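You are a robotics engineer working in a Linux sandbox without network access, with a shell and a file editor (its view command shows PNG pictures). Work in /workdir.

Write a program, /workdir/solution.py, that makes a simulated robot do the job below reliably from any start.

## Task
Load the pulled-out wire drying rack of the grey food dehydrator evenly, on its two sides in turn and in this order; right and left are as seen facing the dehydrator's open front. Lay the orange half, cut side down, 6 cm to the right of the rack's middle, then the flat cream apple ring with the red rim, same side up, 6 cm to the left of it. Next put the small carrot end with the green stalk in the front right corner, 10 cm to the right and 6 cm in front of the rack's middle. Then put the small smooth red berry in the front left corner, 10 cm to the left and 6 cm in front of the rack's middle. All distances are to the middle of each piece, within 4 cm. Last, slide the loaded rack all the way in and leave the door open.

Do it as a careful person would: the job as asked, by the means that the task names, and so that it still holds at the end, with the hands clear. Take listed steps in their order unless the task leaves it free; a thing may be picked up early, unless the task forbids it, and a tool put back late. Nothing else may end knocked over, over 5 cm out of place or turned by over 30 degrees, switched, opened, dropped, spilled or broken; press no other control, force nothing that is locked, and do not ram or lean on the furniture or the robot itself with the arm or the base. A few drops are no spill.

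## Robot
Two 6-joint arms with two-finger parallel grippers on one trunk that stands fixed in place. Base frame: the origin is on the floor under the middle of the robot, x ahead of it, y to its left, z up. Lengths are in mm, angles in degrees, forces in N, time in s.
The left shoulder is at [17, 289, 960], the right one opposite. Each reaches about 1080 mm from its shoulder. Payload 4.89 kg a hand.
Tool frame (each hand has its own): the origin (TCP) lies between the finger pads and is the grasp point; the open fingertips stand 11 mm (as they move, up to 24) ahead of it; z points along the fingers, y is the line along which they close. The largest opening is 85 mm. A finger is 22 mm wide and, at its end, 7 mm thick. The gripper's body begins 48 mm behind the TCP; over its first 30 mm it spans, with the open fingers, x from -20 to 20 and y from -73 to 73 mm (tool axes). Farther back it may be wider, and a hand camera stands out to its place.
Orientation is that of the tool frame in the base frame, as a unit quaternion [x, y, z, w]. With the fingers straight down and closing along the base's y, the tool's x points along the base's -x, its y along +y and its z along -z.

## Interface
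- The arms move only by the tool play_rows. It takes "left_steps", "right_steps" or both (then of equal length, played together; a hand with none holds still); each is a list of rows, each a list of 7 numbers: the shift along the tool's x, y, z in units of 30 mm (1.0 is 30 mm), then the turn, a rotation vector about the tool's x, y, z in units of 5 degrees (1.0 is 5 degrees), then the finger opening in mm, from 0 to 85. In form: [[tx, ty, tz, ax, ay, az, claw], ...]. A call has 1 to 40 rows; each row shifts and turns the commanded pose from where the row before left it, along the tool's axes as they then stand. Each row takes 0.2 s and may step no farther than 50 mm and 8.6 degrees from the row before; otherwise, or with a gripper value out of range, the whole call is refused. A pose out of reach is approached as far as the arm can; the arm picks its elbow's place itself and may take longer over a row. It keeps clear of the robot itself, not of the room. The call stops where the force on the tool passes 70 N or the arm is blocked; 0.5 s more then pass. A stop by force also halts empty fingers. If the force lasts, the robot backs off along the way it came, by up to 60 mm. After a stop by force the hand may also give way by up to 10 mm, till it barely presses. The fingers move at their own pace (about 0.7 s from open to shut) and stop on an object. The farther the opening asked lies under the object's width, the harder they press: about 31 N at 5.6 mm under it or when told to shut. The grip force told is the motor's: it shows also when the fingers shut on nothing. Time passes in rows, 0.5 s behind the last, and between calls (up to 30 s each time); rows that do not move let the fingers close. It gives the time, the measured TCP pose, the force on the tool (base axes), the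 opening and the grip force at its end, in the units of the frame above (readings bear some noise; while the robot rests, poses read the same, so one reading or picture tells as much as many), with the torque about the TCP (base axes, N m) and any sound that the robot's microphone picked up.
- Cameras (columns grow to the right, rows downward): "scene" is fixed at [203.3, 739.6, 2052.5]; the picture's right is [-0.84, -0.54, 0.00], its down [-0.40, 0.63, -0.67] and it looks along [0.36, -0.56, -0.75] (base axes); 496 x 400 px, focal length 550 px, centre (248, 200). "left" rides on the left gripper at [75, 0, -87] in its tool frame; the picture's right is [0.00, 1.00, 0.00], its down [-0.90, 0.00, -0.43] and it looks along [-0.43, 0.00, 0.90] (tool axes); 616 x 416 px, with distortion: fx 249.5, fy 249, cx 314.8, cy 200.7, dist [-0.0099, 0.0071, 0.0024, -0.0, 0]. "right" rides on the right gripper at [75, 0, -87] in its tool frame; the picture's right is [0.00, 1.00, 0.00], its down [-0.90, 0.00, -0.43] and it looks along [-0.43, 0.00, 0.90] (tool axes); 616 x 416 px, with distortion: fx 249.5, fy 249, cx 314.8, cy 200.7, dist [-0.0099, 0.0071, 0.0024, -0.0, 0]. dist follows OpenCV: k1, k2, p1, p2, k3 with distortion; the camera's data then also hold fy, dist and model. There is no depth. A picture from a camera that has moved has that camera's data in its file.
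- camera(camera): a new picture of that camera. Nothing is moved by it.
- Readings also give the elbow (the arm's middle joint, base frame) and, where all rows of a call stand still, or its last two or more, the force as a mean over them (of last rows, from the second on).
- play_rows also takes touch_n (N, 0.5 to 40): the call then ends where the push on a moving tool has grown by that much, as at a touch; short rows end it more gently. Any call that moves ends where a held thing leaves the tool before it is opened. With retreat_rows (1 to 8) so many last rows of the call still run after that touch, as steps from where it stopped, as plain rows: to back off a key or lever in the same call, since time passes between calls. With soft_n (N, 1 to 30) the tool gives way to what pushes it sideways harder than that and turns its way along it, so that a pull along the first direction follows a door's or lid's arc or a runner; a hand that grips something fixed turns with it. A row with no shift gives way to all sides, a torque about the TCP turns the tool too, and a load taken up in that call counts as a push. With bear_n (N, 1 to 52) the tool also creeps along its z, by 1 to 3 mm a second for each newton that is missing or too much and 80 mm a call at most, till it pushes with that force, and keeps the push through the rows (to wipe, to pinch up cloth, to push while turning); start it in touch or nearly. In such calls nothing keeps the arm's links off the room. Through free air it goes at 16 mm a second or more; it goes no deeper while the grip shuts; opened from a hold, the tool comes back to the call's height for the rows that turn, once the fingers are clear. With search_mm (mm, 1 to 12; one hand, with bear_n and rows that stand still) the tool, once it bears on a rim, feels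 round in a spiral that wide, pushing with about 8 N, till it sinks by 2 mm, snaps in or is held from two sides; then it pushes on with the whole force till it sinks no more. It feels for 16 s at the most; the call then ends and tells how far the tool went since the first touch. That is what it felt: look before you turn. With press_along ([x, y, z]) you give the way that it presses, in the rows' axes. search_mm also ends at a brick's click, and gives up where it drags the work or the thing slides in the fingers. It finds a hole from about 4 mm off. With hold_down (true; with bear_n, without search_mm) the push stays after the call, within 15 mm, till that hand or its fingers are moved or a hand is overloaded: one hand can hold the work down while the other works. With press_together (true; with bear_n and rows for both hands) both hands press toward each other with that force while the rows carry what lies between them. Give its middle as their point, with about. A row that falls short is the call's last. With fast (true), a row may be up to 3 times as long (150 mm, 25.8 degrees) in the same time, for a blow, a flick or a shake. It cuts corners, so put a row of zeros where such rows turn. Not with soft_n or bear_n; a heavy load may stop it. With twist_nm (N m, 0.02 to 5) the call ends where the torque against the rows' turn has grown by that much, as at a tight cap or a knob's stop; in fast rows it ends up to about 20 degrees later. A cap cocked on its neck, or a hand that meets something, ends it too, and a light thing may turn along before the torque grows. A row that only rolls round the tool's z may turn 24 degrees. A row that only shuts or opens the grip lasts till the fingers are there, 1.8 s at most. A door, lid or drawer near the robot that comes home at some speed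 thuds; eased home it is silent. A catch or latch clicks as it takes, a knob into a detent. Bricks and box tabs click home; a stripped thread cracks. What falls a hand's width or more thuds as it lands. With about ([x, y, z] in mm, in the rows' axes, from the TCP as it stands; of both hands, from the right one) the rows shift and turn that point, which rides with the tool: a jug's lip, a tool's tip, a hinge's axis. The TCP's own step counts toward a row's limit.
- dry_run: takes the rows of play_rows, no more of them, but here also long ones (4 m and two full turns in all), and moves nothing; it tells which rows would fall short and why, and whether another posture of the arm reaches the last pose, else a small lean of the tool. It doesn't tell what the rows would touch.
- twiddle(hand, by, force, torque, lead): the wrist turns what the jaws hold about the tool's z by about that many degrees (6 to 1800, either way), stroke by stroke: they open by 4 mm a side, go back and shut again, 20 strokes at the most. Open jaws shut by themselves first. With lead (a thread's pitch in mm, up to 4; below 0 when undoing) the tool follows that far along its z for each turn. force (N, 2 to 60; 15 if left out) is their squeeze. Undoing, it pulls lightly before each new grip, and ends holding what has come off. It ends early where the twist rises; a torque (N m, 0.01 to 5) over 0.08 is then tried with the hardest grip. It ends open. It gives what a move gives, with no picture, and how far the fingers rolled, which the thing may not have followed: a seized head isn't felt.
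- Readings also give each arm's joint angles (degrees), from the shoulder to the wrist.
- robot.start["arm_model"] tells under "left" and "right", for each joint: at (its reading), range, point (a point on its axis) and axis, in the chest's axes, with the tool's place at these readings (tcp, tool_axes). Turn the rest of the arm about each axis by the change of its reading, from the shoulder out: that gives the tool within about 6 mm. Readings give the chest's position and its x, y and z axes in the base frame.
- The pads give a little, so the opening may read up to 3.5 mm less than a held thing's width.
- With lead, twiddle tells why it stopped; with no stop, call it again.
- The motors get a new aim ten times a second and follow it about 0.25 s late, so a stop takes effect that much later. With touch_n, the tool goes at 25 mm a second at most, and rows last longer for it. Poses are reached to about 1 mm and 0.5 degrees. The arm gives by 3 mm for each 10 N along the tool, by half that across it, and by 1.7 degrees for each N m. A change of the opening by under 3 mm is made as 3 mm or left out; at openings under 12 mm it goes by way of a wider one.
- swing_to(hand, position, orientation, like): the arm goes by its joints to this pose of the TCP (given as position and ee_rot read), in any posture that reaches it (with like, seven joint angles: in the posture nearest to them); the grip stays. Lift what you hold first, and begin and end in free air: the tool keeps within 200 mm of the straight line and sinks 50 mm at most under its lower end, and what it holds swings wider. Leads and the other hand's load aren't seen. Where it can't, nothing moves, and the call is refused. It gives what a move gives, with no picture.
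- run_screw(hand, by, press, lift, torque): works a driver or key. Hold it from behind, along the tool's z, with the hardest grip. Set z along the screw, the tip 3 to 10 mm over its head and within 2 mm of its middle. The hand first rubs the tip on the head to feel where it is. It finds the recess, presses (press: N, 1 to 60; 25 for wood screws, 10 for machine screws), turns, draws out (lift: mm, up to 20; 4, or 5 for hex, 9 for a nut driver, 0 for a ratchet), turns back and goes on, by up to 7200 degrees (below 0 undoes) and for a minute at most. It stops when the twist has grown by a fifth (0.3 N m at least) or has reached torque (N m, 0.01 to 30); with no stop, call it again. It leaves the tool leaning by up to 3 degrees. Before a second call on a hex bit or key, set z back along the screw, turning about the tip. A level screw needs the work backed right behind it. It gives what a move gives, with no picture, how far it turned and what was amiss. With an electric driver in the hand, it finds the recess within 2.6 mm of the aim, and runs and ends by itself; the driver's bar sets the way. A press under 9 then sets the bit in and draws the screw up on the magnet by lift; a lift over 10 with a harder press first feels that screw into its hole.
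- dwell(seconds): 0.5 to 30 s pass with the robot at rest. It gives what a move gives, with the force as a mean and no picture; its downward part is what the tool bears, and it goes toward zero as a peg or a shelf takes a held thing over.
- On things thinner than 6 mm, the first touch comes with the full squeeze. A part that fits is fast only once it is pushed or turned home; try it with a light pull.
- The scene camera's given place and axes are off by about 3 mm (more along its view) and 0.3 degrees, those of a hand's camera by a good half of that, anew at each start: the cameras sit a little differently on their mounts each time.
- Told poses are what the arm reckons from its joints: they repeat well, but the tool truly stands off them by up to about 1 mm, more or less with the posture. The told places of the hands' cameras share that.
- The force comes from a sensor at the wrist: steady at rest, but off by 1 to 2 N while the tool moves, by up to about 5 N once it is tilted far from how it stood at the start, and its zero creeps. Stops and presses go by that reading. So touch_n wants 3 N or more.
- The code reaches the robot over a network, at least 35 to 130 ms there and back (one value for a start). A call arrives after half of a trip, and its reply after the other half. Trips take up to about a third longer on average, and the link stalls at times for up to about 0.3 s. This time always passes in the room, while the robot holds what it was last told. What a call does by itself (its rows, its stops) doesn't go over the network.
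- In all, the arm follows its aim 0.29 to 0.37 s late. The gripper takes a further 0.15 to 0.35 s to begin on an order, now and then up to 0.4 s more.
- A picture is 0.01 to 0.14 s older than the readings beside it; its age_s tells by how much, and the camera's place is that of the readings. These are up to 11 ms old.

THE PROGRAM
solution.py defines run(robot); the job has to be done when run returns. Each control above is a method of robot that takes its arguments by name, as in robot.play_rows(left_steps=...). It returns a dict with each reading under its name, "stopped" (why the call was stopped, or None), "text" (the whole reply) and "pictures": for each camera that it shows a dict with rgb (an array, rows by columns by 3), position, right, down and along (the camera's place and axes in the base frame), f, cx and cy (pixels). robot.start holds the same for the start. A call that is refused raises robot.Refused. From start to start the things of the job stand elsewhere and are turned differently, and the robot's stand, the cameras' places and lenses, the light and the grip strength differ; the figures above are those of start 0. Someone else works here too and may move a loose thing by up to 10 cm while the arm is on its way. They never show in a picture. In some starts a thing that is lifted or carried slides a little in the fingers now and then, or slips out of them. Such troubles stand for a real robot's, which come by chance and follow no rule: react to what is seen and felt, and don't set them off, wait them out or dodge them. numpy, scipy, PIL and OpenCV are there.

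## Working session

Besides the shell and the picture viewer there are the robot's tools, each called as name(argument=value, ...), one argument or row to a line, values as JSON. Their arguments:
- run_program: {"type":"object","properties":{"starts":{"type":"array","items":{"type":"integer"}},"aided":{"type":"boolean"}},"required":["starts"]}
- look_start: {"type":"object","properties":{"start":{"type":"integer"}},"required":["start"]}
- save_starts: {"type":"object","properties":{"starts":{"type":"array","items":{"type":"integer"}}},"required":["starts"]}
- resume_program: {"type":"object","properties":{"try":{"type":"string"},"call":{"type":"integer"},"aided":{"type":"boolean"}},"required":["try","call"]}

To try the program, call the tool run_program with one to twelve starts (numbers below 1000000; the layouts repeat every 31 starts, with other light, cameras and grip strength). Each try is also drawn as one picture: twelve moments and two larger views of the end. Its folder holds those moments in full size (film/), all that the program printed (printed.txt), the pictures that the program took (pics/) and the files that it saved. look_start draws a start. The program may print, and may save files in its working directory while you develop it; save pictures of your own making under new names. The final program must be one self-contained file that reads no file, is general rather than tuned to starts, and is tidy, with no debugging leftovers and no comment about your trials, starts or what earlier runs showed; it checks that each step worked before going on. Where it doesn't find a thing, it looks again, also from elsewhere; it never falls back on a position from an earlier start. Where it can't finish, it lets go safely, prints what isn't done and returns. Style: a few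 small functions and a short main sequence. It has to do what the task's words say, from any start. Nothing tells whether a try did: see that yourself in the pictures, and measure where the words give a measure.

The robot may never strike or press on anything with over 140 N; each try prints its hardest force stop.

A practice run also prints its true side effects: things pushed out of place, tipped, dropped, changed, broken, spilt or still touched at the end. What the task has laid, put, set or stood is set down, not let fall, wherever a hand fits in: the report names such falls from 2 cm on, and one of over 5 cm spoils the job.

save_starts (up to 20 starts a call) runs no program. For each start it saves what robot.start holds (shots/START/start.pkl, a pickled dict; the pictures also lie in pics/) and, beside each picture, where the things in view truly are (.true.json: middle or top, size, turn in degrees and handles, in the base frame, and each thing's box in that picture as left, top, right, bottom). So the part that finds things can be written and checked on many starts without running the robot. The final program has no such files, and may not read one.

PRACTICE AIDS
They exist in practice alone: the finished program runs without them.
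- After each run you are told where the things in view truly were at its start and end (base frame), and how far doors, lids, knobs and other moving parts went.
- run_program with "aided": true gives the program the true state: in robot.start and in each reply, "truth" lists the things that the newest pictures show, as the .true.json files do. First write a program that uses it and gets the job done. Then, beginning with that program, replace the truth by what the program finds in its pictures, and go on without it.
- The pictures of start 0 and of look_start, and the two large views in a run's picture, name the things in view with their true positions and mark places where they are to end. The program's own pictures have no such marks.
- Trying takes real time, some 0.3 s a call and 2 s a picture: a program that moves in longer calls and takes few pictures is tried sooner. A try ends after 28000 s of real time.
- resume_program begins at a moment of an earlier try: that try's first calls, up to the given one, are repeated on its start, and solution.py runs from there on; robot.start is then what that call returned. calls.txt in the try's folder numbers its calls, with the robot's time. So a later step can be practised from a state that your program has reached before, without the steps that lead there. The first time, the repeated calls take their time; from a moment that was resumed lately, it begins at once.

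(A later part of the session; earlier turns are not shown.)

```bash
cd /workdir/dev; ls -la; cat p0_head.py p1_geom.py p2_cell.py
```

```text
total 156
drwxr-xr-x 2 agent agent 4096 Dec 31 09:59 .
drwxr-xr-x 8 agent agent 4096 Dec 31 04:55 ..
-rw-r--r-- 1 agent agent 1896 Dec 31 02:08 common.py
-rw-r--r-- 1 agent agent  908 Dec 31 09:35 crop.py
-rw-r--r-- 1 agent agent  954 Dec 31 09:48 deep.py
-rw-r--r-- 1 agent agent  775 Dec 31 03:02 dent.py
-rw-r--r-- 1 agent agent 1777 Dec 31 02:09 explore_lib.py
-rw-r--r-- 1 agent agent  732 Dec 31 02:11 mont.py
-rw-r--r-- 1 agent agent 1811 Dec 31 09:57 p0_head.py
-rw-r--r-- 1 agent agent 6791 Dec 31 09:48 p1_geom.py
-rw-r--r-- 1 agent agent 5364 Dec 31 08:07 p2_cell.py
-rw-r--r-- 1 agent agent 8155 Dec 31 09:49 p3_plan.py
-rw-r--r-- 1 agent agent 4421 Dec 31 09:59 p4a_site.py
-rw-r--r-- 1 agent agent 7363 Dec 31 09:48 p5_steps.py
-rw-r--r-- 1 agent agent 2241 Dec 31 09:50 rect.py
-rw-r--r-- 1 agent agent 2699 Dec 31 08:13 routes.py
-rw-r--r-- 1 agent agent 1156 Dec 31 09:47 squash.py
-rw-r--r-- 1 agent agent 1733 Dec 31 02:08 t1.py
-rw-r--r-- 1 agent agent 2723 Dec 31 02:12 t2.py
-rw-r--r-- 1 agent agent 1501 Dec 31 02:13 t3.py
-rw-r--r-- 1 agent agent  896 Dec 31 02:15 t4.py
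-rw-r--r-- 1 agent agent 2347 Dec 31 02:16 t5.py
-rw-r--r-- 1 agent agent 1526 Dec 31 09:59 t_cal.py
-rw-r--r-- 1 agent agent  724 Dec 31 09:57 t_site.py
-rw-r--r-- 1 agent agent 1438 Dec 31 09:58 t_sl.py
-rw-r--r-- 1 agent agent 1456 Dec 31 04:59 table.py
-rw-r--r-- 1 agent agent 1152 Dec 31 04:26 x_aided.py
-rw-r--r-- 1 agent agent  795 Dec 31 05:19 x_aided0.py
-rw-r--r-- 1 agent agent 1112 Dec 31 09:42 x_exp.py
-rw-r--r-- 1 agent agent  531 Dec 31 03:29 x_grip.py
-rw-r--r-- 1 agent agent 1572 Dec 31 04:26 x_log.py
-rw-r--r-- 1 agent agent  260 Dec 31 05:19 x_min.py
-rw-r--r-- 1 agent agent 4796 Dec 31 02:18 x_steps1.py
"""Load the dehydrator's pulled-out rack with four pieces of food and slide it in.

Places are given in the work frame: its origin is on the floor under the middle of the pulled-out
rack, x points into the dehydrator, y to the left and z up. A pose is (x, y, z, yaw, lean, tilt);
with all angles 0 the fingers point down and close along y, and tilt swings them forward.
"""
from collections import namedtuple
from itertools import combinations, product

import cv2
import numpy as np
from scipy.ndimage import map_coordinates
from scipy.spatial.transform import Rotation

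COUNTER, RACK = 914.0, 1026.0
HANDLE_FACE, HANDLE_TOP, RACK_TRAVEL = -102.0, 1035.0, 170.0
HOVER, ATTEMPTS = 90.0, 14
GRIP_RATE = 2.7                                     # most N of grip force gained by closing 1 mm
SIDES = {"left": 1, "right": -1}
DOWN, UP = np.diag([-1.0, 1.0, -1.0]), np.array([0.0, 0.0, 1.0])

CAMERA, SIGHT = np.array([75.0, 0.0, -87.0]), np.array([-0.34, 0.0, 0.94])   # in the tool frame

# outline: (radius, height) pairs; opening: of the fingers on the way in; gap: fingertips above the support;
# stiff: dislike of a tilted grip; width: first opening tried for the grip; squeeze: most grip force wanted (N)
Piece = namedtuple("Piece", "name goal outline opening gap stiff width squeeze")
ORANGE = Piece("orange half", (0, -60), ((36, 0), (34.5, 10), (30, 20), (22, 28.5), (10, 34.6)), 85, 1.0, 1.0, 67.4, 10.0)
RING = Piece("apple ring", (0, 60), ((33.3, 0), (33.3, 6)), 85, 0.5, 2.0, 66.5, 4.0)
CARROT = Piece("carrot end", (-60, -100), ((14, 0), (13, 14), (4, 20)), 56, 2.0, 1.0, 27.5, 6.0)
BERRY = Piece("berry", (-60, 100), ((6, 0), (12.5, 6), (14.5, 14), (12.5, 22), (6, 27)), 56, 3.0, 1.0, 29.5, 2.5)
PIECES = (ORANGE, RING, CARROT, BERRY)


class Trouble(Exception):
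    """A step could not be done."""


# ---------------------------------------------------------------- the arms and the room

def block(x, y, z, yaw=0.0, rounding=0.0):
    """An upright block from its ranges, turned about its middle and grown by `rounding` in plan."""
    return [np.mean(x), np.mean(y), np.ptp(x) / 2, np.ptp(y) / 2, np.radians(yaw), rounding, *z]


RACK_BLOCKS = [block((-92, 180), (-140, 140), (1020, RACK)), block((HANDLE_FACE, -84), (-41, 41), (1022, HANDLE_TOP))]
KITCHEN = [
    block((-148, 480), (-390, 3000), (0, COUNTER)),
    block((465, 900), (-3000, 3000), (0, 2500)),                    # wall
    block((150, 480), (-420, 3000), (1450, 2500)),                  # wall cabinets
    block((53, 480), (-1300, -402), (0, 2500)),                     # pantry
    block((22, 60), (-830, -720), (950, 1140)),                     # its knobs
    block((-160, 480), (-2300, -1300), (0, 2500)),                  # fridge
    block((50, 362), (-161, -141), (COUNTER, 1230)),                # dehydrator: right wall,
    block((50, 362), (141, 161), (COUNTER, 1230)),                  # left wall,
    block((50, 362), (-161, 161), (1158, 1230)),                    # head,
    block((66, 362), (-161, 161), (1086, 1230)),                    # top rack
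    block((50, 362), (-161, 161), (COUNTER, 1020)),                 # and lower part
    block((24, 52), (-127, -93), (1178, 1214)),                     # its dial
    block((-257, 65), (211, 233), (COUNTER, 1170), yaw=-25),        # its door, which swings at a touch
    block((-220, -220), (304, 304), (1026, 1062), rounding=20),     # the door's knob
    block((250, 480), (235, 300), (COUNTER, 1050), rounding=55),    # things kept at the back
    block((195, 215), (600, 600), (COUNTER, 1060), rounding=105),   # egg cooker
    block((82, 130), (555, 650), (COUNTER, 1005)),                  # its handle and button
    block((70, 480), (790, 1400), (COUNTER, 1080)),                 # things farther along
]


def radius(piece):
    return max(piece.outline)[0]


def unit(vectors):
    return vectors / np.linalg.norm(vectors, axis=-1, keepdims=True)


def dot(a, b):
    return np.sum(a * b, axis=-1)


def wrap(degrees):
    return (degrees + 180) % 360 - 180


def yaw_matrix(degrees):
    return Rotation.from_euler("z", degrees, degrees=True).as_matrix()


def tool_axes(poses):
    turns = Rotation.from_euler("ZXY", poses[..., 3:].reshape(-1, 3) * [1, 1, -1], degrees=True)
    return turns.as_matrix().reshape(*poses.shape[:-1], 3, 3) @ DOWN


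def shifted(pose, by):
    return pose + np.concatenate([by, np.zeros_like(by)], axis=-1)


def tip_reach(opening):
    """How far the fingertips stand ahead of the TCP; they advance as the fingers close."""
    return 11 + 0.94 * (np.sqrt(57.15 ** 2 - (opening / 2 - 4.9) ** 2) - 43)


def hand_balls(opening):
    """Balls (x, y, z, radius) in the tool frame that cover the hand; the first four are the pads."""
    half, tip = opening / 2, tip_reach(opening)
    fingers = [(half + 5, tip - 8, 11), (half + 7, tip - 26, 12), (half + 14, tip - 54, 20), (half / 5 + 44, -84, 20)]
    return np.array([(0, sign * y, z, r) for y, z, r in fingers for sign in (1, -1)]
                    + [(0, 0, -76, 30), (0, 0, -118, 42), (-38, 0, -96, 24), (-38, 0, -116, 22), (83, 0, -99, 24),
                       (56, 0, -118, 12), (0, 0, -155, 43), (0, 0, -195, 46), (0, 0, -250, 47)])


def arm_balls(side, shoulder, facing, poses):
    """Balls over the links from the wrist back, the degrees left to the joints' limits, and the arm's heading."""
    sign, axes = SIDES[side], tool_axes(poses)
    wrist3 = poses[:, :3] - 242 * axes[..., 2]
    out = wrist3 - shoulder
    heading = np.arctan2(out[:, 1], out[:, 0]) + sign * np.arcsin(134 / np.hypot(*out.T[:2]).clip(135))
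    ahead = np.stack([np.cos(heading), np.sin(heading), 0 * heading], axis=-1)
    inward = sign * np.cross(ahead, UP)
    link = unit(sign * np.cross(inward, axes[..., 2]))
    wrist2 = wrist3 - 100 * link
    wrist1 = wrist2 - 127 * inward
    far, high = dot(wrist1 - shoulder, ahead), wrist1[:, 2] - shoulder[2]
    span = np.hypot(far, high)
    rise = np.arctan2(high, far) + np.arccos(((span ** 2 + 425 ** 2 - 392 ** 2) / (850 * span)).clip(-1, 1))
    bend = np.arccos(((span ** 2 - 425 ** 2 - 392 ** 2) / (850 * 392)).clip(-1, 1))
    elbow = shoulder + 425 * (np.cos(rise)[:, None] * ahead + np.sin(rise)[:, None] * UP)
    joints = np.degrees([heading, np.pi / 2 - rise, bend, np.pi / 2 - rise + bend + np.arctan2(link[:, 2], dot(link, ahead)),
                         np.arccos(dot(axes[..., 2], inward)), np.arctan2(dot(axes[..., 1], link), -dot(axes[..., 0], link))]).T
    joints[:, 0] = wrap(joints[:, 0] - facing)
    room = np.minimum(joints - [-168, -93, 8, -64, 15, -173], [168, 110, 160, 271, 165, 173] - joints).min(axis=1)
    capsules = [(wrist2 + 50 * link, wrist2 - 10 * link, 49, 2), (wrist2 - 20 * inward, wrist1, 61, 3),
                (wrist1, elbow, 63, 10), (elbow + 20 * inward, elbow + 140 * inward, 66, 2),
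                (elbow + 138 * inward, shoulder + 138 * inward, 68, 6)]
    balls = [np.c_[a + (b - a) * t, np.full(len(poses), r)] for a, b, r, n in capsules for t in np.linspace(0, 1, n)]
    return np.stack(balls, axis=1), room - (span - 817).clip(0), np.degrees(heading)


def block_gaps(balls, blocks):
    """Distance from each ball to each block, negative where they overlap."""
    x, y, z, size = np.moveaxis(balls.astype(np.float32), -1, 0)[..., None]
    mid_x, mid_y, half_x, half_y, yaw, rounding, low, top = np.array(blocks, np.float32).T

    def outside(a, b):
        return np.sqrt(a.clip(0) ** 2 + b.clip(0) ** 2) + np.maximum(a, b).clip(None, 0)

    x, y = x - mid_x, y - mid_y
    plan = outside(abs(x * np.cos(yaw) + y * np.sin(yaw)) - half_x, abs(y * np.cos(yaw) - x * np.sin(yaw)) - half_y)
    return outside(plan - rounding, np.maximum(low - z, z - top)) - size


def ball_gaps(balls, others):
    """Least distance between two sets of balls."""
    a, b = balls.astype(np.float32)[..., :, None, :], others.astype(np.float32)[..., None, :, :]
    apart = np.sqrt(sum((a[..., i] - b[..., i]) ** 2 for i in range(3)))
    return (apart - a[..., 3] - b[..., 3]).min(axis=(-1, -2))


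def risk(clearance):
    """Cost of passing something closely: 1 at a touch, fading within a few centimetres."""
    return np.exp(-clearance.clip(0) / 10) - clearance.clip(None, 0) / 10


def between(waypoints, step):
    """Poses along straight lines through the waypoints, at most `step` mm and step / 5 degrees apart."""
    poses = [waypoints[0]]
    for a, b in zip(waypoints, waypoints[1:]):
        count = int(max(np.linalg.norm((b - a)[:3]), 5 * abs(b - a)[3:].sum()) / step) + 1
        poses += list(np.linspace(a, b, count + 1)[1:])
    return np.array(poses)


class Cell:
    """The robot and what is known of its surroundings."""

    def __init__(self, robot):
        self.robot, self.reading = robot, robot.start
        self.site = np.zeros(3)                     # x, y and yaw of the work frame in the base frame
        self.grip = dict.fromkeys(SIDES, 85.0)      # opening asked of each hand
        self.load = []                              # balls in the tool frame round the piece in the hand
        self.places = {}                            # middle of each piece's foot, while it is known
        self.traces = {}                            # where each piece was last seen or held
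        self.rack = RACK_BLOCKS
        self.busy = None                            # the arm that is at work; the other one is parked
        self.random = np.random.default_rng(0)

    def from_base(self, point):
        return (np.asarray(point, float) - [*self.site[:2], 0]) @ yaw_matrix(self.site[2])

    def shoulder(self, side):
        return self.from_base([60, 420 * SIDES[side], self.reading["chest position"][2]])

    def unwound(self, side, poses):
        """The same poses, each yaw within half a turn of the arm's heading, as the last joint has it."""
        flat = poses.reshape(-1, 6)
        heading = arm_balls(side, self.shoulder(side), -self.site[2], flat)[2]
        return np.c_[flat[:, :3], heading + wrap(flat[:, 3] - heading), flat[:, 4:]].reshape(poses.shape)

    def pose(self, side):
        axes = yaw_matrix(-self.site[2]) @ Rotation.from_quat(self.reading[side + "_ee_rot"]).as_matrix()
        angles = Rotation.from_matrix(axes @ DOWN).as_euler("ZXY", degrees=True) * [1, 1, -1]
        return self.unwound(side, np.r_[self.from_base(self.reading[side + "_position"]), angles])

    def opening(self, side):
        return self.reading[side + "_opening"]

    def balls(self, side, poses, opening):
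        """Balls over the load, the hand and the arm at these poses, and the room left to the joints."""
        hand = np.array([*self.load, *hand_balls(opening)] if side == self.busy else hand_balls(opening))
        middles = poses[:, None, :3] + hand[:, :3] @ tool_axes(poses).transpose(0, 2, 1)
        hand = np.concatenate([middles, np.tile(hand[:, 3:], (len(poses), 1, 1))], axis=-1)
        return hand, *arm_balls(side, self.shoulder(side), -self.site[2], poses)[:2]

    def clearance(self, side, poses, opening=None, support=0.0, target=None, alone=False, skim=1.0):
        """Least gap at each pose between this arm and all else.

        The pads and their load may touch what is no higher than `support`; their gaps to the counter,
        the rack and the food count `skim` times.
        """
        x, y, _ = self.from_base([0, 0, 0])
        blocks = KITCHEN + self.rack + [block((x - 165, x + 165), (y - 555, y + 555), (0, 800), -self.site[2])]
        blocks += [block((x, x), (y, y), (z, z + piece.outline[-1][1]), rounding=radius(piece))
                   for piece, (x, y, z) in self.places.items() if piece != target]
        blocks += [block((x, x), (y, y), (0, z + 65), rounding=70) for x, y, z in map(self.shoulder, SIDES)]
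        flat = poses.reshape(-1, 6)
        hand, arm, room = self.balls(side, flat, opening or self.opening(side))
        moving = np.concatenate([hand, arm[:, :-6]], axis=1)
        gaps = block_gaps(moving, blocks)
        tips, tops = gaps[:, :len(self.load) + 4], np.array(blocks)[:, 7]
        tips[..., tops <= HANDLE_TOP] *= skim
        tips[..., tops <= support] = np.inf
        least = np.min([gaps.min(axis=(1, 2)), 3 * room, ball_gaps(hand[:, :-3], arm[:, 6:])], axis=0)
        if not alone:
            idle = other(side)
            still = np.concatenate(self.balls(idle, self.pose(idle)[None], self.opening(idle))[:2], axis=1)
            least = np.minimum(least, ball_gaps(moving[:, 4:], still[:, 4:]) - 20)
        return least.reshape(poses.shape[:-1])

    def play(self, side, waypoints, step, **options):
        """Move along straight lines through the waypoints, `step` mm a row; tells why it stopped, if it did."""
        poses = between([self.pose(side), *waypoints], step)
        axes = tool_axes(poses)
        shifts = np.einsum("nji,nj->ni", axes[:-1], np.diff(poses[:, :3], axis=0)) / 30
        turns = Rotation.from_matrix(axes[:-1].transpose(0, 2, 1) @ axes[1:]).as_rotvec(degrees=True) / 5
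        rows = np.c_[shifts, turns, np.full(len(shifts), self.grip[side])].tolist()
        for first in range(0, len(rows), 40):
            self.reading = self.robot.play_rows(**{side + "_steps": rows[first:first + 40]}, **options)
            if self.reading["stopped"]:
                break
        return self.reading["stopped"]

    def set_grip(self, side, opening):
        self.grip[side] = float(opening)
        self.reading = self.robot.play_rows(**{side + "_steps": [[0] * 6 + [self.grip[side]]] * 4})

    def grip_force(self, side):
        """The grip force once the fingers have settled."""
        self.reading = self.robot.dwell(seconds=0.5)
        return self.reading[side + "_gripper_force"]

    def holds(self):
        return bool(self.load) and max(self.grip_force(self.busy) for _ in range(2)) > 0.6

    def picture(self, camera):
        return self.robot.camera(camera=camera)["pictures"][camera]


def other(side):
    return "left" if side == "right" else "right"
```

```bash
cd /workdir/dev; cat p3_plan.py p5_steps.py
```

```text
# ---------------------------------------------------------------- planning

def fall_hazard(cell, poses):
    """How bad it is if food slips out at these poses: worse from high up, near the counter's edge or over other food."""
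    x, y, z = np.moveaxis(poses[..., :3], -1, 0)
    over_rack = (abs(x + 25) < 55) & (abs(y) < 105)
    fall = (z - 40 - np.where(over_rack, RACK, COUNTER)).clip(0, 250) / 100
    edge = np.maximum(-70 - x, -320 - y).clip(0) / 15
    food = sum(5 * risk((np.hypot(x - u, y - v) - radius(piece) - 36).clip(0) / 3) for piece, (u, v, _) in cell.places.items())
    return (0.1 + fall) * (1 + edge + food)


def route_costs(cell, side, corners):
    """The length of each route, weighted by how close it comes to things and by the hazard to carried food."""
    legs = np.diff(corners, axis=-2)
    poses = corners[..., :-1, None, :] + legs[..., None, :] * np.linspace(0.1, 1, 10)[:, None]
    gaps = cell.clearance(side, poses, skim=2)
    toll = 1 + 40 * risk(gaps / 1.5) + (6 * fall_hazard(cell, poses) if cell.load else 0)
    return dot(np.linalg.norm(legs * [1, 1, 1, 4, 4, 4], axis=-1), toll.mean(axis=-1)) + 20000 * risk(gaps.min(axis=(-1, -2)))


def first_guesses(start, goal, rise):
    """Routes with three bends that pass this much above their higher end."""
    for shares, back in product(((0, 0, 0.5, 1, 1), (0, 0.3, 0.3, 0.8, 1)), range(4)):
        route = start + np.outer(shares, goal - start)
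        route[1 if rise > 100 else 2:4, 2] = max(start[2], goal[2]) + rise
        route[1:4] += back * np.array([-35, 0, 0, 0, 0, 6 * np.cos(np.radians(start[3]))])
        yield route


def plan_route(cell, side, start, goal):
    """Waypoints from start to goal: a straight line if that is clear, else the best of routes bent by random trials."""
    straight = cell.clearance(side, between([start, goal], 8))
    ends = min(straight[0], straight[-1])
    if straight[-1] < 0:
        raise Trouble(f"there is no room for the {side} arm")
    if not cell.load and straight.min() > max(min(30, ends - 2), 0):
        return [start, goal]
    trials = np.array([list(first_guesses(start, goal, rise)) for rise in (0, 60, 160, 250)])
    for effort in range(120):
        costs = route_costs(cell, side, trials)
        routes = trials[range(len(trials)), costs.argmin(axis=1)][np.argsort(costs.min(axis=1))]
        if effort % 40 == 39:
            for route in routes:
                if cell.clearance(side, between(route, 8)).min() > min(10, ends - 4):
                    return route
        noise = cell.random.normal(size=(len(routes), 15, 3, 6)) * (cell.random.random((len(routes), 15, 3, 6)) < 0.3)
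        trials = np.repeat(routes[:, None], 16, axis=1)
        trials[:, 1:, 1:4] += noise * [60, 60, 60, 20, 0, 8] * (1 - effort % 40 / 46)
    raise Trouble(f"no clear way for the {side} arm")


def travel(cell, side, goal, lift=0):
    """Go to a pose round whatever is in the way, first straight up by `lift`."""
    goal = cell.unwound(side, goal)
    stopped = cell.play(side, plan_route(cell, side, shifted(cell.pose(side), lift * UP), goal), 30 if cell.load else 35)
    if stopped or np.linalg.norm((cell.pose(side) - goal)[:3]) > 10:
        raise Trouble(f"the {side} arm did not get there: {stopped}")


def cheapest(options):
    """From (costs, values, label) triples, the least cost with its value and label."""
    costs, values, label = min(options, key=lambda option: option[0].min())
    return costs.min(), values.reshape(-1, values.shape[-1])[costs.argmin()], label


def use_arm(cell, side):
    """Swing the other arm out of this one's way, unless it already is."""
    if cell.busy == side:
        return
    idle = other(side)
    shoulder = cell.shoulder(idle)
    swing, reach, height = np.array(list(product(range(40, 91, 10), (330, 400), (1280, 1360)))).T
    heading = np.degrees(np.arctan2(-shoulder[1], -shoulder[0])) + SIDES[idle] * swing
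    places = shoulder[:2] + reach[:, None] * yaw_matrix(heading)[:, :2, 0]
    poses = np.c_[places, height, heading, np.zeros((len(swing), 2))]
    travel(cell, idle, poses[np.argmin(10 * risk(cell.clearance(idle, poses) / 2) + abs(swing - 65) / 100)])
    cell.busy = side


def angle_grid(tilts, yaws):
    """Poses at the origin, one row for each tilt and one column for each yaw."""
    return np.array([[(0.0, 0.0, 0.0, yaw, 0.0, tilt) for yaw in yaws] for tilt in tilts])


def aim_camera(cell, spot, distance, yaw):
    """Bring a hand's camera to look at a spot from about this distance and direction; gives that hand."""
    poses = angle_grid(range(-10, 41, 10), range(yaw - 60, yaw + 61, 15))
    axes = tool_axes(poses)
    poses = shifted(poses, spot - axes @ (CAMERA + distance * SIGHT))
    sight = spot - (axes @ SIGHT)[..., None, :] * np.linspace(40, distance, 30)[:, None]
    hidden = block_gaps(np.concatenate([sight, np.full_like(sight[..., :1], 15)], axis=-1), KITCHEN).min(axis=(-1, -2)) < 0
    dislike = 3 * hidden + abs(poses[..., 3] - yaw) / 60 + abs(poses[..., 5] - 10) / 30
    _, pose, side = cheapest(
        (10 * risk(cell.clearance(side, poses, alone=True) / 2) + dislike + abs(cell.shoulder(side)[1] - spot[1]) / 1000, poses, side)
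        for side in SIDES)
    use_arm(cell, side)
    travel(cell, side, pose)
    return side


def grip_pose(piece, place, like):
    """The tool's pose, turned like the given one, when it holds a piece that stands at `place`."""
    axes = tool_axes(like)
    if place[2] == RACK:                            # a piece deep in the dehydrator is taken by its front part
        place = place - [np.clip(place[0] - 62, 0, 18), 0, 0]
    slope = axes[..., 2:, 0]                        # tilted pads touch with their lowest corner
    tips = place + UP * (piece.gap + 11 * abs(slope)) + 7 * (4 * slope).clip(-1, 1) * unit(axes[..., 0] * [1, 1, 0])
    return shifted(like, tips - axes[..., 2] * tip_reach(2 * radius(piece)) - like[..., :3])


def backed_off(pose, distance):
    """A grip pose raised a little and drawn back along the fingers."""
    return shifted(pose, 14 * UP - distance * tool_axes(pose)[..., 2])


def grip_costs(cell, side, piece, poses, support):
    """How bad it is to come in along the fingers to each of these grip poses."""
    way_in = np.stack([poses] + [backed_off(poses, distance) for distance in (0, 30, 60, HOVER)])
    gaps = cell.clearance(side, way_in, piece.opening, support, piece, alone=True).min(axis=0)
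    return 10 * risk(gaps) + 100 * (gaps < 0)


def put_options(cell, side, piece, tilts, spot):
    """For each tilt, poses that set a piece down at a spot or a little farther out, and their costs."""
    like, shift = angle_grid(tilts, range(-180, 180, 10)), np.clip(spot[0] + 60, 0, 12)
    poses = cell.unwound(side, np.hstack([grip_pose(piece, spot - [back, 0, 0], like) for back in (0, shift)]))
    return poses, grip_costs(cell, side, piece, poses, spot[2]) + np.repeat([0, 0.6], like.shape[1])


def plan_grip(cell, piece):
    """The hand and its pose for taking a piece, chosen so that it can also be set down on the rack."""
    place, tilts, options = cell.places[piece], range(-65, 66, 5), []
    for side in SIDES:
        poses = cell.unwound(side, grip_pose(piece, place, angle_grid(tilts, range(-180, 180, 5))))
        puts, put_costs = put_options(cell, side, piece, tilts, np.r_[piece.goal, RACK])
        carry = (put_costs[:, None] + abs(puts[:, None, :, 3] - poses[:, :, None, 3]) / 150).min(axis=2)
        dislike = piece.stiff * (poses[..., 5] / 30) ** 2 + abs(poses[..., 3] - cell.pose(side)[3]) / 600
        options.append((grip_costs(cell, side, piece, poses, place[2]) + carry + dislike + 0.3 * (side != cell.busy), poses, side))
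    cost, pose, side = cheapest(options)
    if cost > 100:
        raise Trouble(f"no hand can get at the {piece.name}")
    return side, pose


def plan_put(cell, piece, spot):
    """The working hand's pose for setting its piece down, at the tilt at which it was taken."""
    now = cell.pose(cell.busy)
    poses, costs = put_options(cell, cell.busy, piece, [now[5]], spot)
    return poses[0, np.argmin(costs + abs(poses[..., 3] - now[3]) / 150)]


# ---------------------------------------------------------------- the steps

def look(cell, side):
    """Take a picture with a hand's camera and note where the pieces in it lie; gives those pieces."""
    seen = find_pieces(cell, side, cell.picture(side))
    cell.places.update(seen)
    cell.traces.update(seen)
    return seen


def search(cell, piece):
    """Look for a piece near its last trace, then all along the counter, then from other directions."""
    trace = cell.traces.get(piece, 4 * np.r_[piece.goal, 0])
    for yaw, spot in product((0, 40, -40), sorted(SPOTS, key=lambda spot: np.linalg.norm((spot - trace)[:2]))):
        try:
            if piece in look(cell, aim_camera(cell, spot, 480, yaw)):
                return
        except Trouble:
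            continue
    raise Trouble(f"the {piece.name} was not found")


def move(cell, waypoints, step, **options):
    """A short straight move of the working hand that must not be stopped."""
    stopped = cell.play(cell.busy, waypoints, step, **options)
    if stopped:
        raise Trouble(stopped)


def reach_for(cell, piece):
    """Bring open fingers round a piece, looking at it again on each stage of the way in; gives their pose."""
    side, pose = plan_grip(cell, piece)
    use_arm(cell, side)
    cell.set_grip(side, piece.opening)
    planned = cell.places[piece]
    travel(cell, side, backed_off(pose, HOVER))
    for distance in (35, 0):
        del cell.places[piece]
        place = look(cell, side).get(piece)
        if place is None or np.linalg.norm(place - planned) > 15:
            raise Trouble(f"the {piece.name} is not where it was")
        pose = grip_pose(piece, place, pose)
        if grip_costs(cell, side, piece, pose[None], place[2]) > 100:
            raise Trouble(f"there is no room round the {piece.name}")
        move(cell, [backed_off(pose, 35), backed_off(pose, distance)], 10, touch_n=5)
    rise = piece.gap + (tip_reach(2 * radius(piece)) - tip_reach(piece.opening)) * np.cos(np.radians(pose[5]))
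    move(cell, [pose], 3, touch_n=4)
    if cell.play(side, [shifted(pose, -(rise + 7) * UP)], 1, touch_n=4):
        pose[2] = cell.pose(side)[2] + rise
    move(cell, [pose], 5)
    return pose


def take(cell, piece):
    """Grip a piece no harder than it stands."""
    pose, side = reach_for(cell, piece), cell.busy
    foot, opening, force = cell.places.pop(piece), piece.width, 0.0
    while force < 0.6 * piece.squeeze:
        if opening < piece.width - 9:
            raise Trouble(f"the fingers missed the {piece.name}")
        if cell.grip[side] - opening < 3:           # the fingers make small steps only from a wider opening
            cell.set_grip(side, opening + 3.5)
        cell.set_grip(side, opening)
        force = cell.grip_force(side)
        opening -= (piece.squeeze - force) / GRIP_RATE
    rim = foot + 12 * UP + (radius(piece) - 12) * yaw_matrix(range(0, 360, 60))[:, :, 0]
    cell.load = [(*middle, 12) for middle in (rim - pose[:3]) @ tool_axes(pose)]


def put(cell, piece, spot):
    """Carry the held piece to a spot, lower it till it rests there, let go and look at it."""
    side, pose = cell.busy, plan_put(cell, piece, spot)
    travel(cell, side, shifted(pose, 28 * UP), lift=25)
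    stopped = cell.play(side, [shifted(pose, 10 * UP)], 5, touch_n=4) or cell.play(side, [shifted(pose, -10 * UP)], 1.5, touch_n=3)
    if not stopped or not cell.holds() or cell.pose(side)[2] > pose[2] + 18:
        raise Trouble(f"the {piece.name} did not come to rest in the fingers")
    cell.set_grip(side, piece.opening)
    cell.load, cell.traces[piece] = [], spot
    move(cell, [backed_off(pose, 0), backed_off(pose, HOVER)], 12)
    look(cell, side)


def withdraw(cell, piece):
    """After a mishap, open the hand if it is empty, and draw it back from anything near."""
    side = cell.busy
    if not cell.holds():
        if cell.load:
            cell.load, cell.traces[piece] = [], cell.pose(side)[:3]
        cell.set_grip(side, piece.opening)
    poses = np.array([backed_off(cell.pose(side), distance) for distance in range(0, 91, 15)])
    cell.play(side, poses[:np.argmax(cell.clearance(side, poses).clip(None, 30)) + 1], 12, touch_n=10)


def let_go(cell, piece):
    """Set a piece that is still held back where it came from, or else on whatever is below it."""
    if not cell.load:
        return
    try:
        put(cell, piece, cell.traces[piece])
    except Trouble:
        cell.play(cell.busy, [shifted(cell.pose(cell.busy), -350 * UP)], 3, touch_n=4)
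        cell.load = []
        withdraw(cell, piece)


def in_place(cell, piece):
    return piece in cell.places and np.linalg.norm(cell.places[piece] - [*piece.goal, RACK]) < 25


def load(cell, piece, laid=False):
    """Lay a piece in its place on the rack, starting over whenever a step goes wrong or the piece falls."""
    for _ in range(ATTEMPTS):
        if not cell.load and piece not in cell.places:
            search(cell, piece)
        if laid and in_place(cell, piece):
            return
        try:
            if not cell.load:
                take(cell, piece)
            put(cell, piece, np.r_[piece.goal, RACK])
            laid = True
        except Trouble as trouble:
            print(f"Trying the {piece.name} again: {trouble}")
            withdraw(cell, piece)
            laid = False
    let_go(cell, piece)
    raise Trouble(f"the {piece.name} is not in its place")


def check_rack(cell):
    """Look at the loaded rack afresh, and put right what has left its place."""
    cell.places.clear()
    look(cell, aim_camera(cell, np.array([-30.0, 0.0, RACK]), 330, 0))
    for piece in PIECES:
        load(cell, piece, laid=True)


def slide_in(cell):
    """Push the rack home by its handle with shut fingers, and draw the hand back."""
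    poses = angle_grid((55, 60, 65), (-10, 0, 10))
    poses = shifted(poses, [HANDLE_FACE, 0, HANDLE_TOP - 6] - tool_axes(poses) @ [-6, 0, tip_reach(0)])
    ahead, cell.rack, places, cell.places = np.array([1.0, 0.0, 0.0]), [], cell.places, {}
    stroke = np.stack([shifted(poses, distance * ahead) for distance in np.linspace(-50, RACK_TRAVEL, 6)])
    dislike = abs(poses[..., 3]) / 20 + abs(poses[..., 5] - 60) / 10
    _, pose, side = cheapest((10 * risk(cell.clearance(side, stroke, 1, alone=True).min(axis=0)) + dislike + 0.5 * (side != cell.busy), poses, side)
                             for side in SIDES)
    cell.rack, cell.places = RACK_BLOCKS, places
    use_arm(cell, side)
    cell.set_grip(side, 0)
    travel(cell, side, shifted(pose, -50 * ahead))
    move(cell, [shifted(pose, -20 * ahead)], 10, touch_n=5)
    cell.play(side, [shifted(pose, (RACK_TRAVEL - 25) * ahead)], 3, touch_n=40)
    stopped = cell.play(side, [shifted(pose, (RACK_TRAVEL + 20) * ahead)], 1, touch_n=12)
    travelled = cell.pose(side)[0] - pose[0]
    move(cell, [shifted(pose, 40 * ahead), shifted(pose, -50 * ahead + 50 * UP)], 20)
    look(cell, side)
    print('travelled', travelled)
    if not stopped or travelled < RACK_TRAVEL - 12:
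        raise Trouble("the rack is not all the way in")


def run(robot):
    cell = Cell(robot)
    try:
        find_dehydrator(cell)
        for piece in PIECES:
            load(cell, piece)
        check_rack(cell)
        slide_in(cell)
    except (Trouble, robot.Refused) as trouble:
        print(f"Not done: {trouble}")
```

```bash
cd /workdir/dev; cat p4a_site.py; echo -------; cat x_log.py; echo -------; cat x_aided.py; echo ------; cat t_site.py; echo -----; cat common.py
```

```text
# ---------------------------------------------------------------- seeing

def lens(picture):
    """The camera's matrix and distortion."""
    matrix = [[picture["f"], 0, picture["cx"]], [0, picture.get("fy", picture["f"]), picture["cy"]], [0, 0, 1]]
    return np.array(matrix, float), np.array(picture.get("dist", np.zeros(5)), float)


def camera_axes(picture):
    return np.array([picture["right"], picture["down"], picture["along"]], float)


def project(picture, points):
    """Columns and rows at which points of the base frame appear; NaN for those behind the camera."""
    matrix, (k1, k2, p1, p2, k3) = lens(picture)
    x, y, z = np.moveaxis((points - picture["position"]) @ camera_axes(picture).T, -1, 0)
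    z = np.where(z > 0.3 * np.hypot(x, y), z, np.nan)
    x, y = x / z, y / z
    r2 = x * x + y * y
    gain = 1 + r2 * (k1 + r2 * (k2 + r2 * k3)) + 2 * (p1 * y + p2 * x)
    return np.stack([x * gain + p2 * r2, y * gain + p1 * r2], axis=-1) * matrix.diagonal()[:2] + matrix[:2, 2]


def sample(image, pixels):
    """Values of a one-channel image at these columns and rows; NaN outside it."""
    return map_coordinates(image, np.moveaxis(np.nan_to_num(pixels, nan=-1)[..., ::-1], -1, 0), order=1, cval=np.nan)


def log_colours(picture, blur):
    """Log of red, green and blue, less that of the white cabinets."""
    colours = np.log(cv2.GaussianBlur(picture["rgb"].astype(np.float32), (0, 0), blur) + 12)
    least = colours.min(axis=-1)
    return colours - np.median(colours[least >= np.percentile(least, 90)], axis=0)


def slate(picture, blur):
    """1 where the picture is dark and not brown, as the dehydrator is, else 0."""
    colours = log_colours(picture, blur)
    return ((-0.5 - colours.mean(axis=-1)) / 0.3).clip(0, 1) * ((0.14 - colours[..., 0] + colours[..., 2]) / 0.12).clip(0, 1)


def darkness(picture, blur):
    return -log_colours(picture, blur)[..., 0]


def edges(*lines):
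    """Points along lines given as (one end, other end, direction of the lighter side), with those directions."""
    return np.array([(point, lighter) for a, b, lighter in lines for point in np.linspace(a, b, 10)[1:-1]], float)


CORNERS = np.array(list(product((52, 360), (-156, 156), (COUNTER, 1229))))
CASING = edges(*[(a, b, np.sign(a + b - CORNERS[0] - CORNERS[-1])) for a, b in combinations(CORNERS, 2) if sum(a != b) == 1])
FRONT = edges(
    ((52, -29, 1206), (52, 29, 1206), (0, 0, 1)), ((52, -29, 1183.5), (52, 29, 1183.5), (0, 0, -1)),        # display
    ((52, 29, 1184), (52, 29, 1206), (0, 1, 0)), ((52, -29, 1184), (52, -29, 1206), (0, -1, 0)),
    ((-92, -39, 1034), (-92, 39, 1034), (1, 0, 0)), ((-103, -39, 1022), (-103, 39, 1022), (-1, 0, 0)),      # handle
    ((-92, 39, 1034), (-103, 39, 1026), (0, 1, 0)), ((-92, -39, 1034), (-103, -39, 1026), (0, -1, 0)),
    ((150, 155, 1229), (340, 155, 1229), (0, 1, 0)), ((150, -155, 1229), (340, -155, 1229), (0, -1, 0)))    # top


def contrasts(picture, shade, outline, sites, reach):
    """For each site of the work frame, how much greater the shade is just inside an outline than just outside it."""
    sides = outline[:, 0] + np.array([-reach, reach])[:, None, None] * outline[:, 1]
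    points = sides @ yaw_matrix(sites[:, 2:]).transpose(0, 2, 1)[:, None] + (sites * [1, 1, 0])[:, None, None]
    values = sample(shade, project(picture, points))
    return np.nan_to_num(values[:, 0] - values[:, 1]).clip(-1, 1).mean(axis=1)


def fit_site(picture, shading, outline, sites, reaches):
    """The best of these sites, refined in ever smaller steps, with its contrast."""
    around = np.array(list(product(range(-4, 5), repeat=3))) * [1, 1, 0.3]
    for reach in reaches:
        shade = shading(picture, 0.6 + reach / 10)
        parts = np.array_split(sites, len(sites) // 4000 + 1)
        scores = np.concatenate([contrasts(picture, shade, outline, part, reach) for part in parts])
        best = sites[scores.argmax()]
        sites = best + around * reach / 3
    return best, scores.max()


def sites_facing_robot():
    """Sites all round the robot's front at which the dehydrator is turned toward it."""
    bearing, distance, turn = np.array(list(product(np.arange(-80, 80.1, 1.25), range(600, 1301, 20), range(-40, 41, 10)))).T
    middle = distance[:, None] * yaw_matrix(bearing[:, None])[:, :2, 0]
    return np.c_[middle - CORNERS[:, 0].mean() * yaw_matrix((bearing + turn)[:, None])[:, :2, 0], bearing + turn]
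-------


# ================= development only
import pickle,time
np.set_printoptions(suppress=True,precision=1,linewidth=200)
NAMES=dict(zip(PIECES,['orange half','apple ring','carrot end','frozen strawberry']))
_n=[0]; _true={}
def _picture(self,camera):
    r=self.robot.camera(camera=camera); _n[0]+=1; p=r['pictures'][camera]
    import inspect; tag='/'.join(f.function for f in inspect.stack()[1:5])
    pickle.dump(dict(pic=p,truth=r.get('truth'),site=self.site.copy(),true_site=_true.get('site'),reading={k:v for k,v in self.reading.items() if k not in('pictures','truth')},cam=camera,tag=tag,load=self.load,places={k.name:v for k,v in self.places.items()}),open(f'p{_n[0]:03d}.pkl','wb'))
    p['truth']=r.get('truth'); print(f'       picture {_n[0]} {camera} {tag}')
    return p
Cell.picture=_picture
def _logged(f):
    def g(self,side,*a,**k):
        out=f(self,side,*a,**k); r=self.reading
        import inspect; who=[x.function for x in inspect.stack()[1:3]]
        print(f"{r['t']:6.1f} cpu{time.process_time():4.0f} {f.__name__[:4]} {who[1][:8]}/{who[0][:6]}",side[0],self.pose(side),'F',r[side+'_wrist_force'],'grip',self.grip[side],r[side+'_opening'],r[side+'_gripper_force'],(r['stopped'] or '').replace('the force on the tool changed by as much as was asked; the commanded pose now lies on the row\'s line, as far along as the tool got','TOUCH'),*[l for l in r['text'].split('\n') if 'sound' in l or 'heard' in l])
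        return out
    return g
Cell.play=_logged(Cell.play); Cell.set_grip=_logged(Cell.set_grip); Cell.grip_force=_logged(Cell.grip_force)
-------
SPOTS=np.array([(50,-270,COUNTER),(-30,0,RACK),(30,430,COUNTER),(-40,190,COUNTER),(250,-270,COUNTER),(0,800,COUNTER)])
def find_pieces(cell,side,pic):
    out={}
    for t in pic['truth']:
        for p,n in NAMES.items():
            if t['name']==n:
                c=cell.from_base(t['centre'])
                print('          true',p.name,c,'tilt',t['tilt'])
                if abs(c[2]-12-COUNTER)<20: out[p]=np.r_[c[:2],COUNTER]
                elif abs(c[2]-12-RACK)<20: out[p]=np.r_[c[:2],RACK]
        if t['name']=='dehydrator door' and t['now']!=115: print('DOOR',t['now'])
    return out
def find_dehydrator(cell):
    r=[t for t in cell.robot.start['truth'] if t['name']=='dehydrator middle rack'][0]
    cell.site=np.array([*r['top'][:2],r['yaw']+90]); _true['site']=cell.site.copy()
    cell.picture(aim_camera(cell,np.array([0,0,RACK]),480,0))
_run=run
def run(robot):
    import io,contextlib
    buf=io.StringIO()
    try:
        with contextlib.redirect_stdout(buf): _run(robot)
    finally:
        open('log.txt','w').write(buf.getvalue())
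        print('\n'.join(l[:150] for l in buf.getvalue().split('\n') if l[:1].isalpha()))
------
import numpy as np,sys,time,os
np.set_printoptions(suppress=True,precision=1,linewidth=200)
exec(''.join(open(f'/workdir/dev/{n}.py').read() for n in ['p0_head','p1_geom','p2_cell','p4a_site']))
from common import load as ld
S=sites_facing_robot(); print(len(S))
for i in sorted(map(int,os.listdir('../shots')))[int(sys.argv[1])::2]:
    d,T=ld(i); r=ld(i%31)[1]['dehydrator middle rack']; true=np.array([*r['top'][:2],r['yaw']+90])
    t=time.time(); s,sc=fit_site([d['pictures']['scene']],CASING,S,(16,12,6,3,3))
    a=contrasts([d['pictures']['scene']],CASING,S,16); far=np.linalg.norm((S-true)[:,:2],axis=1)>120
    print(i,s-true,'%.3f'%sc,'coarse %.3f other %.3f'%(a[~far].max(),a[far].max()),'%.1fs'%(time.time()-t))
-----
import json,pickle,numpy as np,cv2
def load(i):
    d=pickle.load(open(f'/workdir/shots/{i}/start.pkl','rb'))
    T={}
    for c in ['scene','left','right']:
        for t in json.load(open(f'/workdir/shots/{i}/pics/000_{c}.true.json'))['things']: T[t['name']]=t
    return d,T
def frame(T):
    r=T['dehydrator middle rack']; a=np.radians(r['yaw']+90)
    R=np.array([[np.cos(a),-np.sin(a),0],[np.sin(a),np.cos(a),0],[0,0,1]])
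    return R,np.array([r['top'][0],r['top'][1],0.])
def local(p,T):
    R,o=frame(T); q=dict(p)
    q['position']=R.T@(np.array(p['position'])-o)
    for k in('right','down','along'): q[k]=R.T@np.array(p[k])
    return q
def K(p): return np.array([[p['f'],0,p['cx']],[0,p.get('fy',p['f']),p['cy']],[0,0,1.]])
def proj(p,X):
    X=np.asarray(X,float); sh=X.shape[:-1]
    c=(X.reshape(-1,3)-p['position'])@np.array([p['right'],p['down'],p['along']]).T
    z=np.where(c[:,2]>1,c[:,2],np.nan)
    x,y=c[:,0]/z,c[:,1]/z
    k1,k2,p1,p2,k3=p.get('dist',np.zeros(5)); r=x*x+y*y; g=1+k1*r+k2*r*r+k3*r**3
    xd=x*g+2*p1*x*y+p2*(r+2*x*x); yd=y*g+p1*(r+2*y*y)+2*p2*x*y
    return np.stack([xd*p['f']+p['cx'],yd*p.get('fy',p['f'])+p['cy']],-1).reshape(*sh,2)
def ray(p,uv):
    n=cv2.undistortPoints(np.array([[uv]],float),K(p),np.array(p.get('dist',np.zeros(5)),float))[0,0]
    d=n[0]*p['right']+n[1]*p['down']+p['along']; return d/np.linalg.norm(d)
def tri(obs):
    A=np.zeros((3,3));b=np.zeros(3)
    for p,uv in obs:
        d=ray(p,uv);M=np.eye(3)-np.outer(d,d);A+=M;b+=M@p['position']
    X=np.linalg.solve(A,b)
    return X,[round(float(np.linalg.norm(proj(p,X)-uv)),1) for p,uv in obs]
def topdown(p,z=914,u=(-300,480),v=(-560,900),s=2.):
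    U,V=np.meshgrid(np.arange(u[1],u[0],-s),np.arange(v[1],v[0],-s),indexing='ij')
    m=np.nan_to_num(proj(p,np.stack([U,V,U*0+z],-1)),nan=-1).astype(np.float32)
    return cv2.remap(p['rgb'],m[...,0],m[...,1],cv2.INTER_LINEAR)
```

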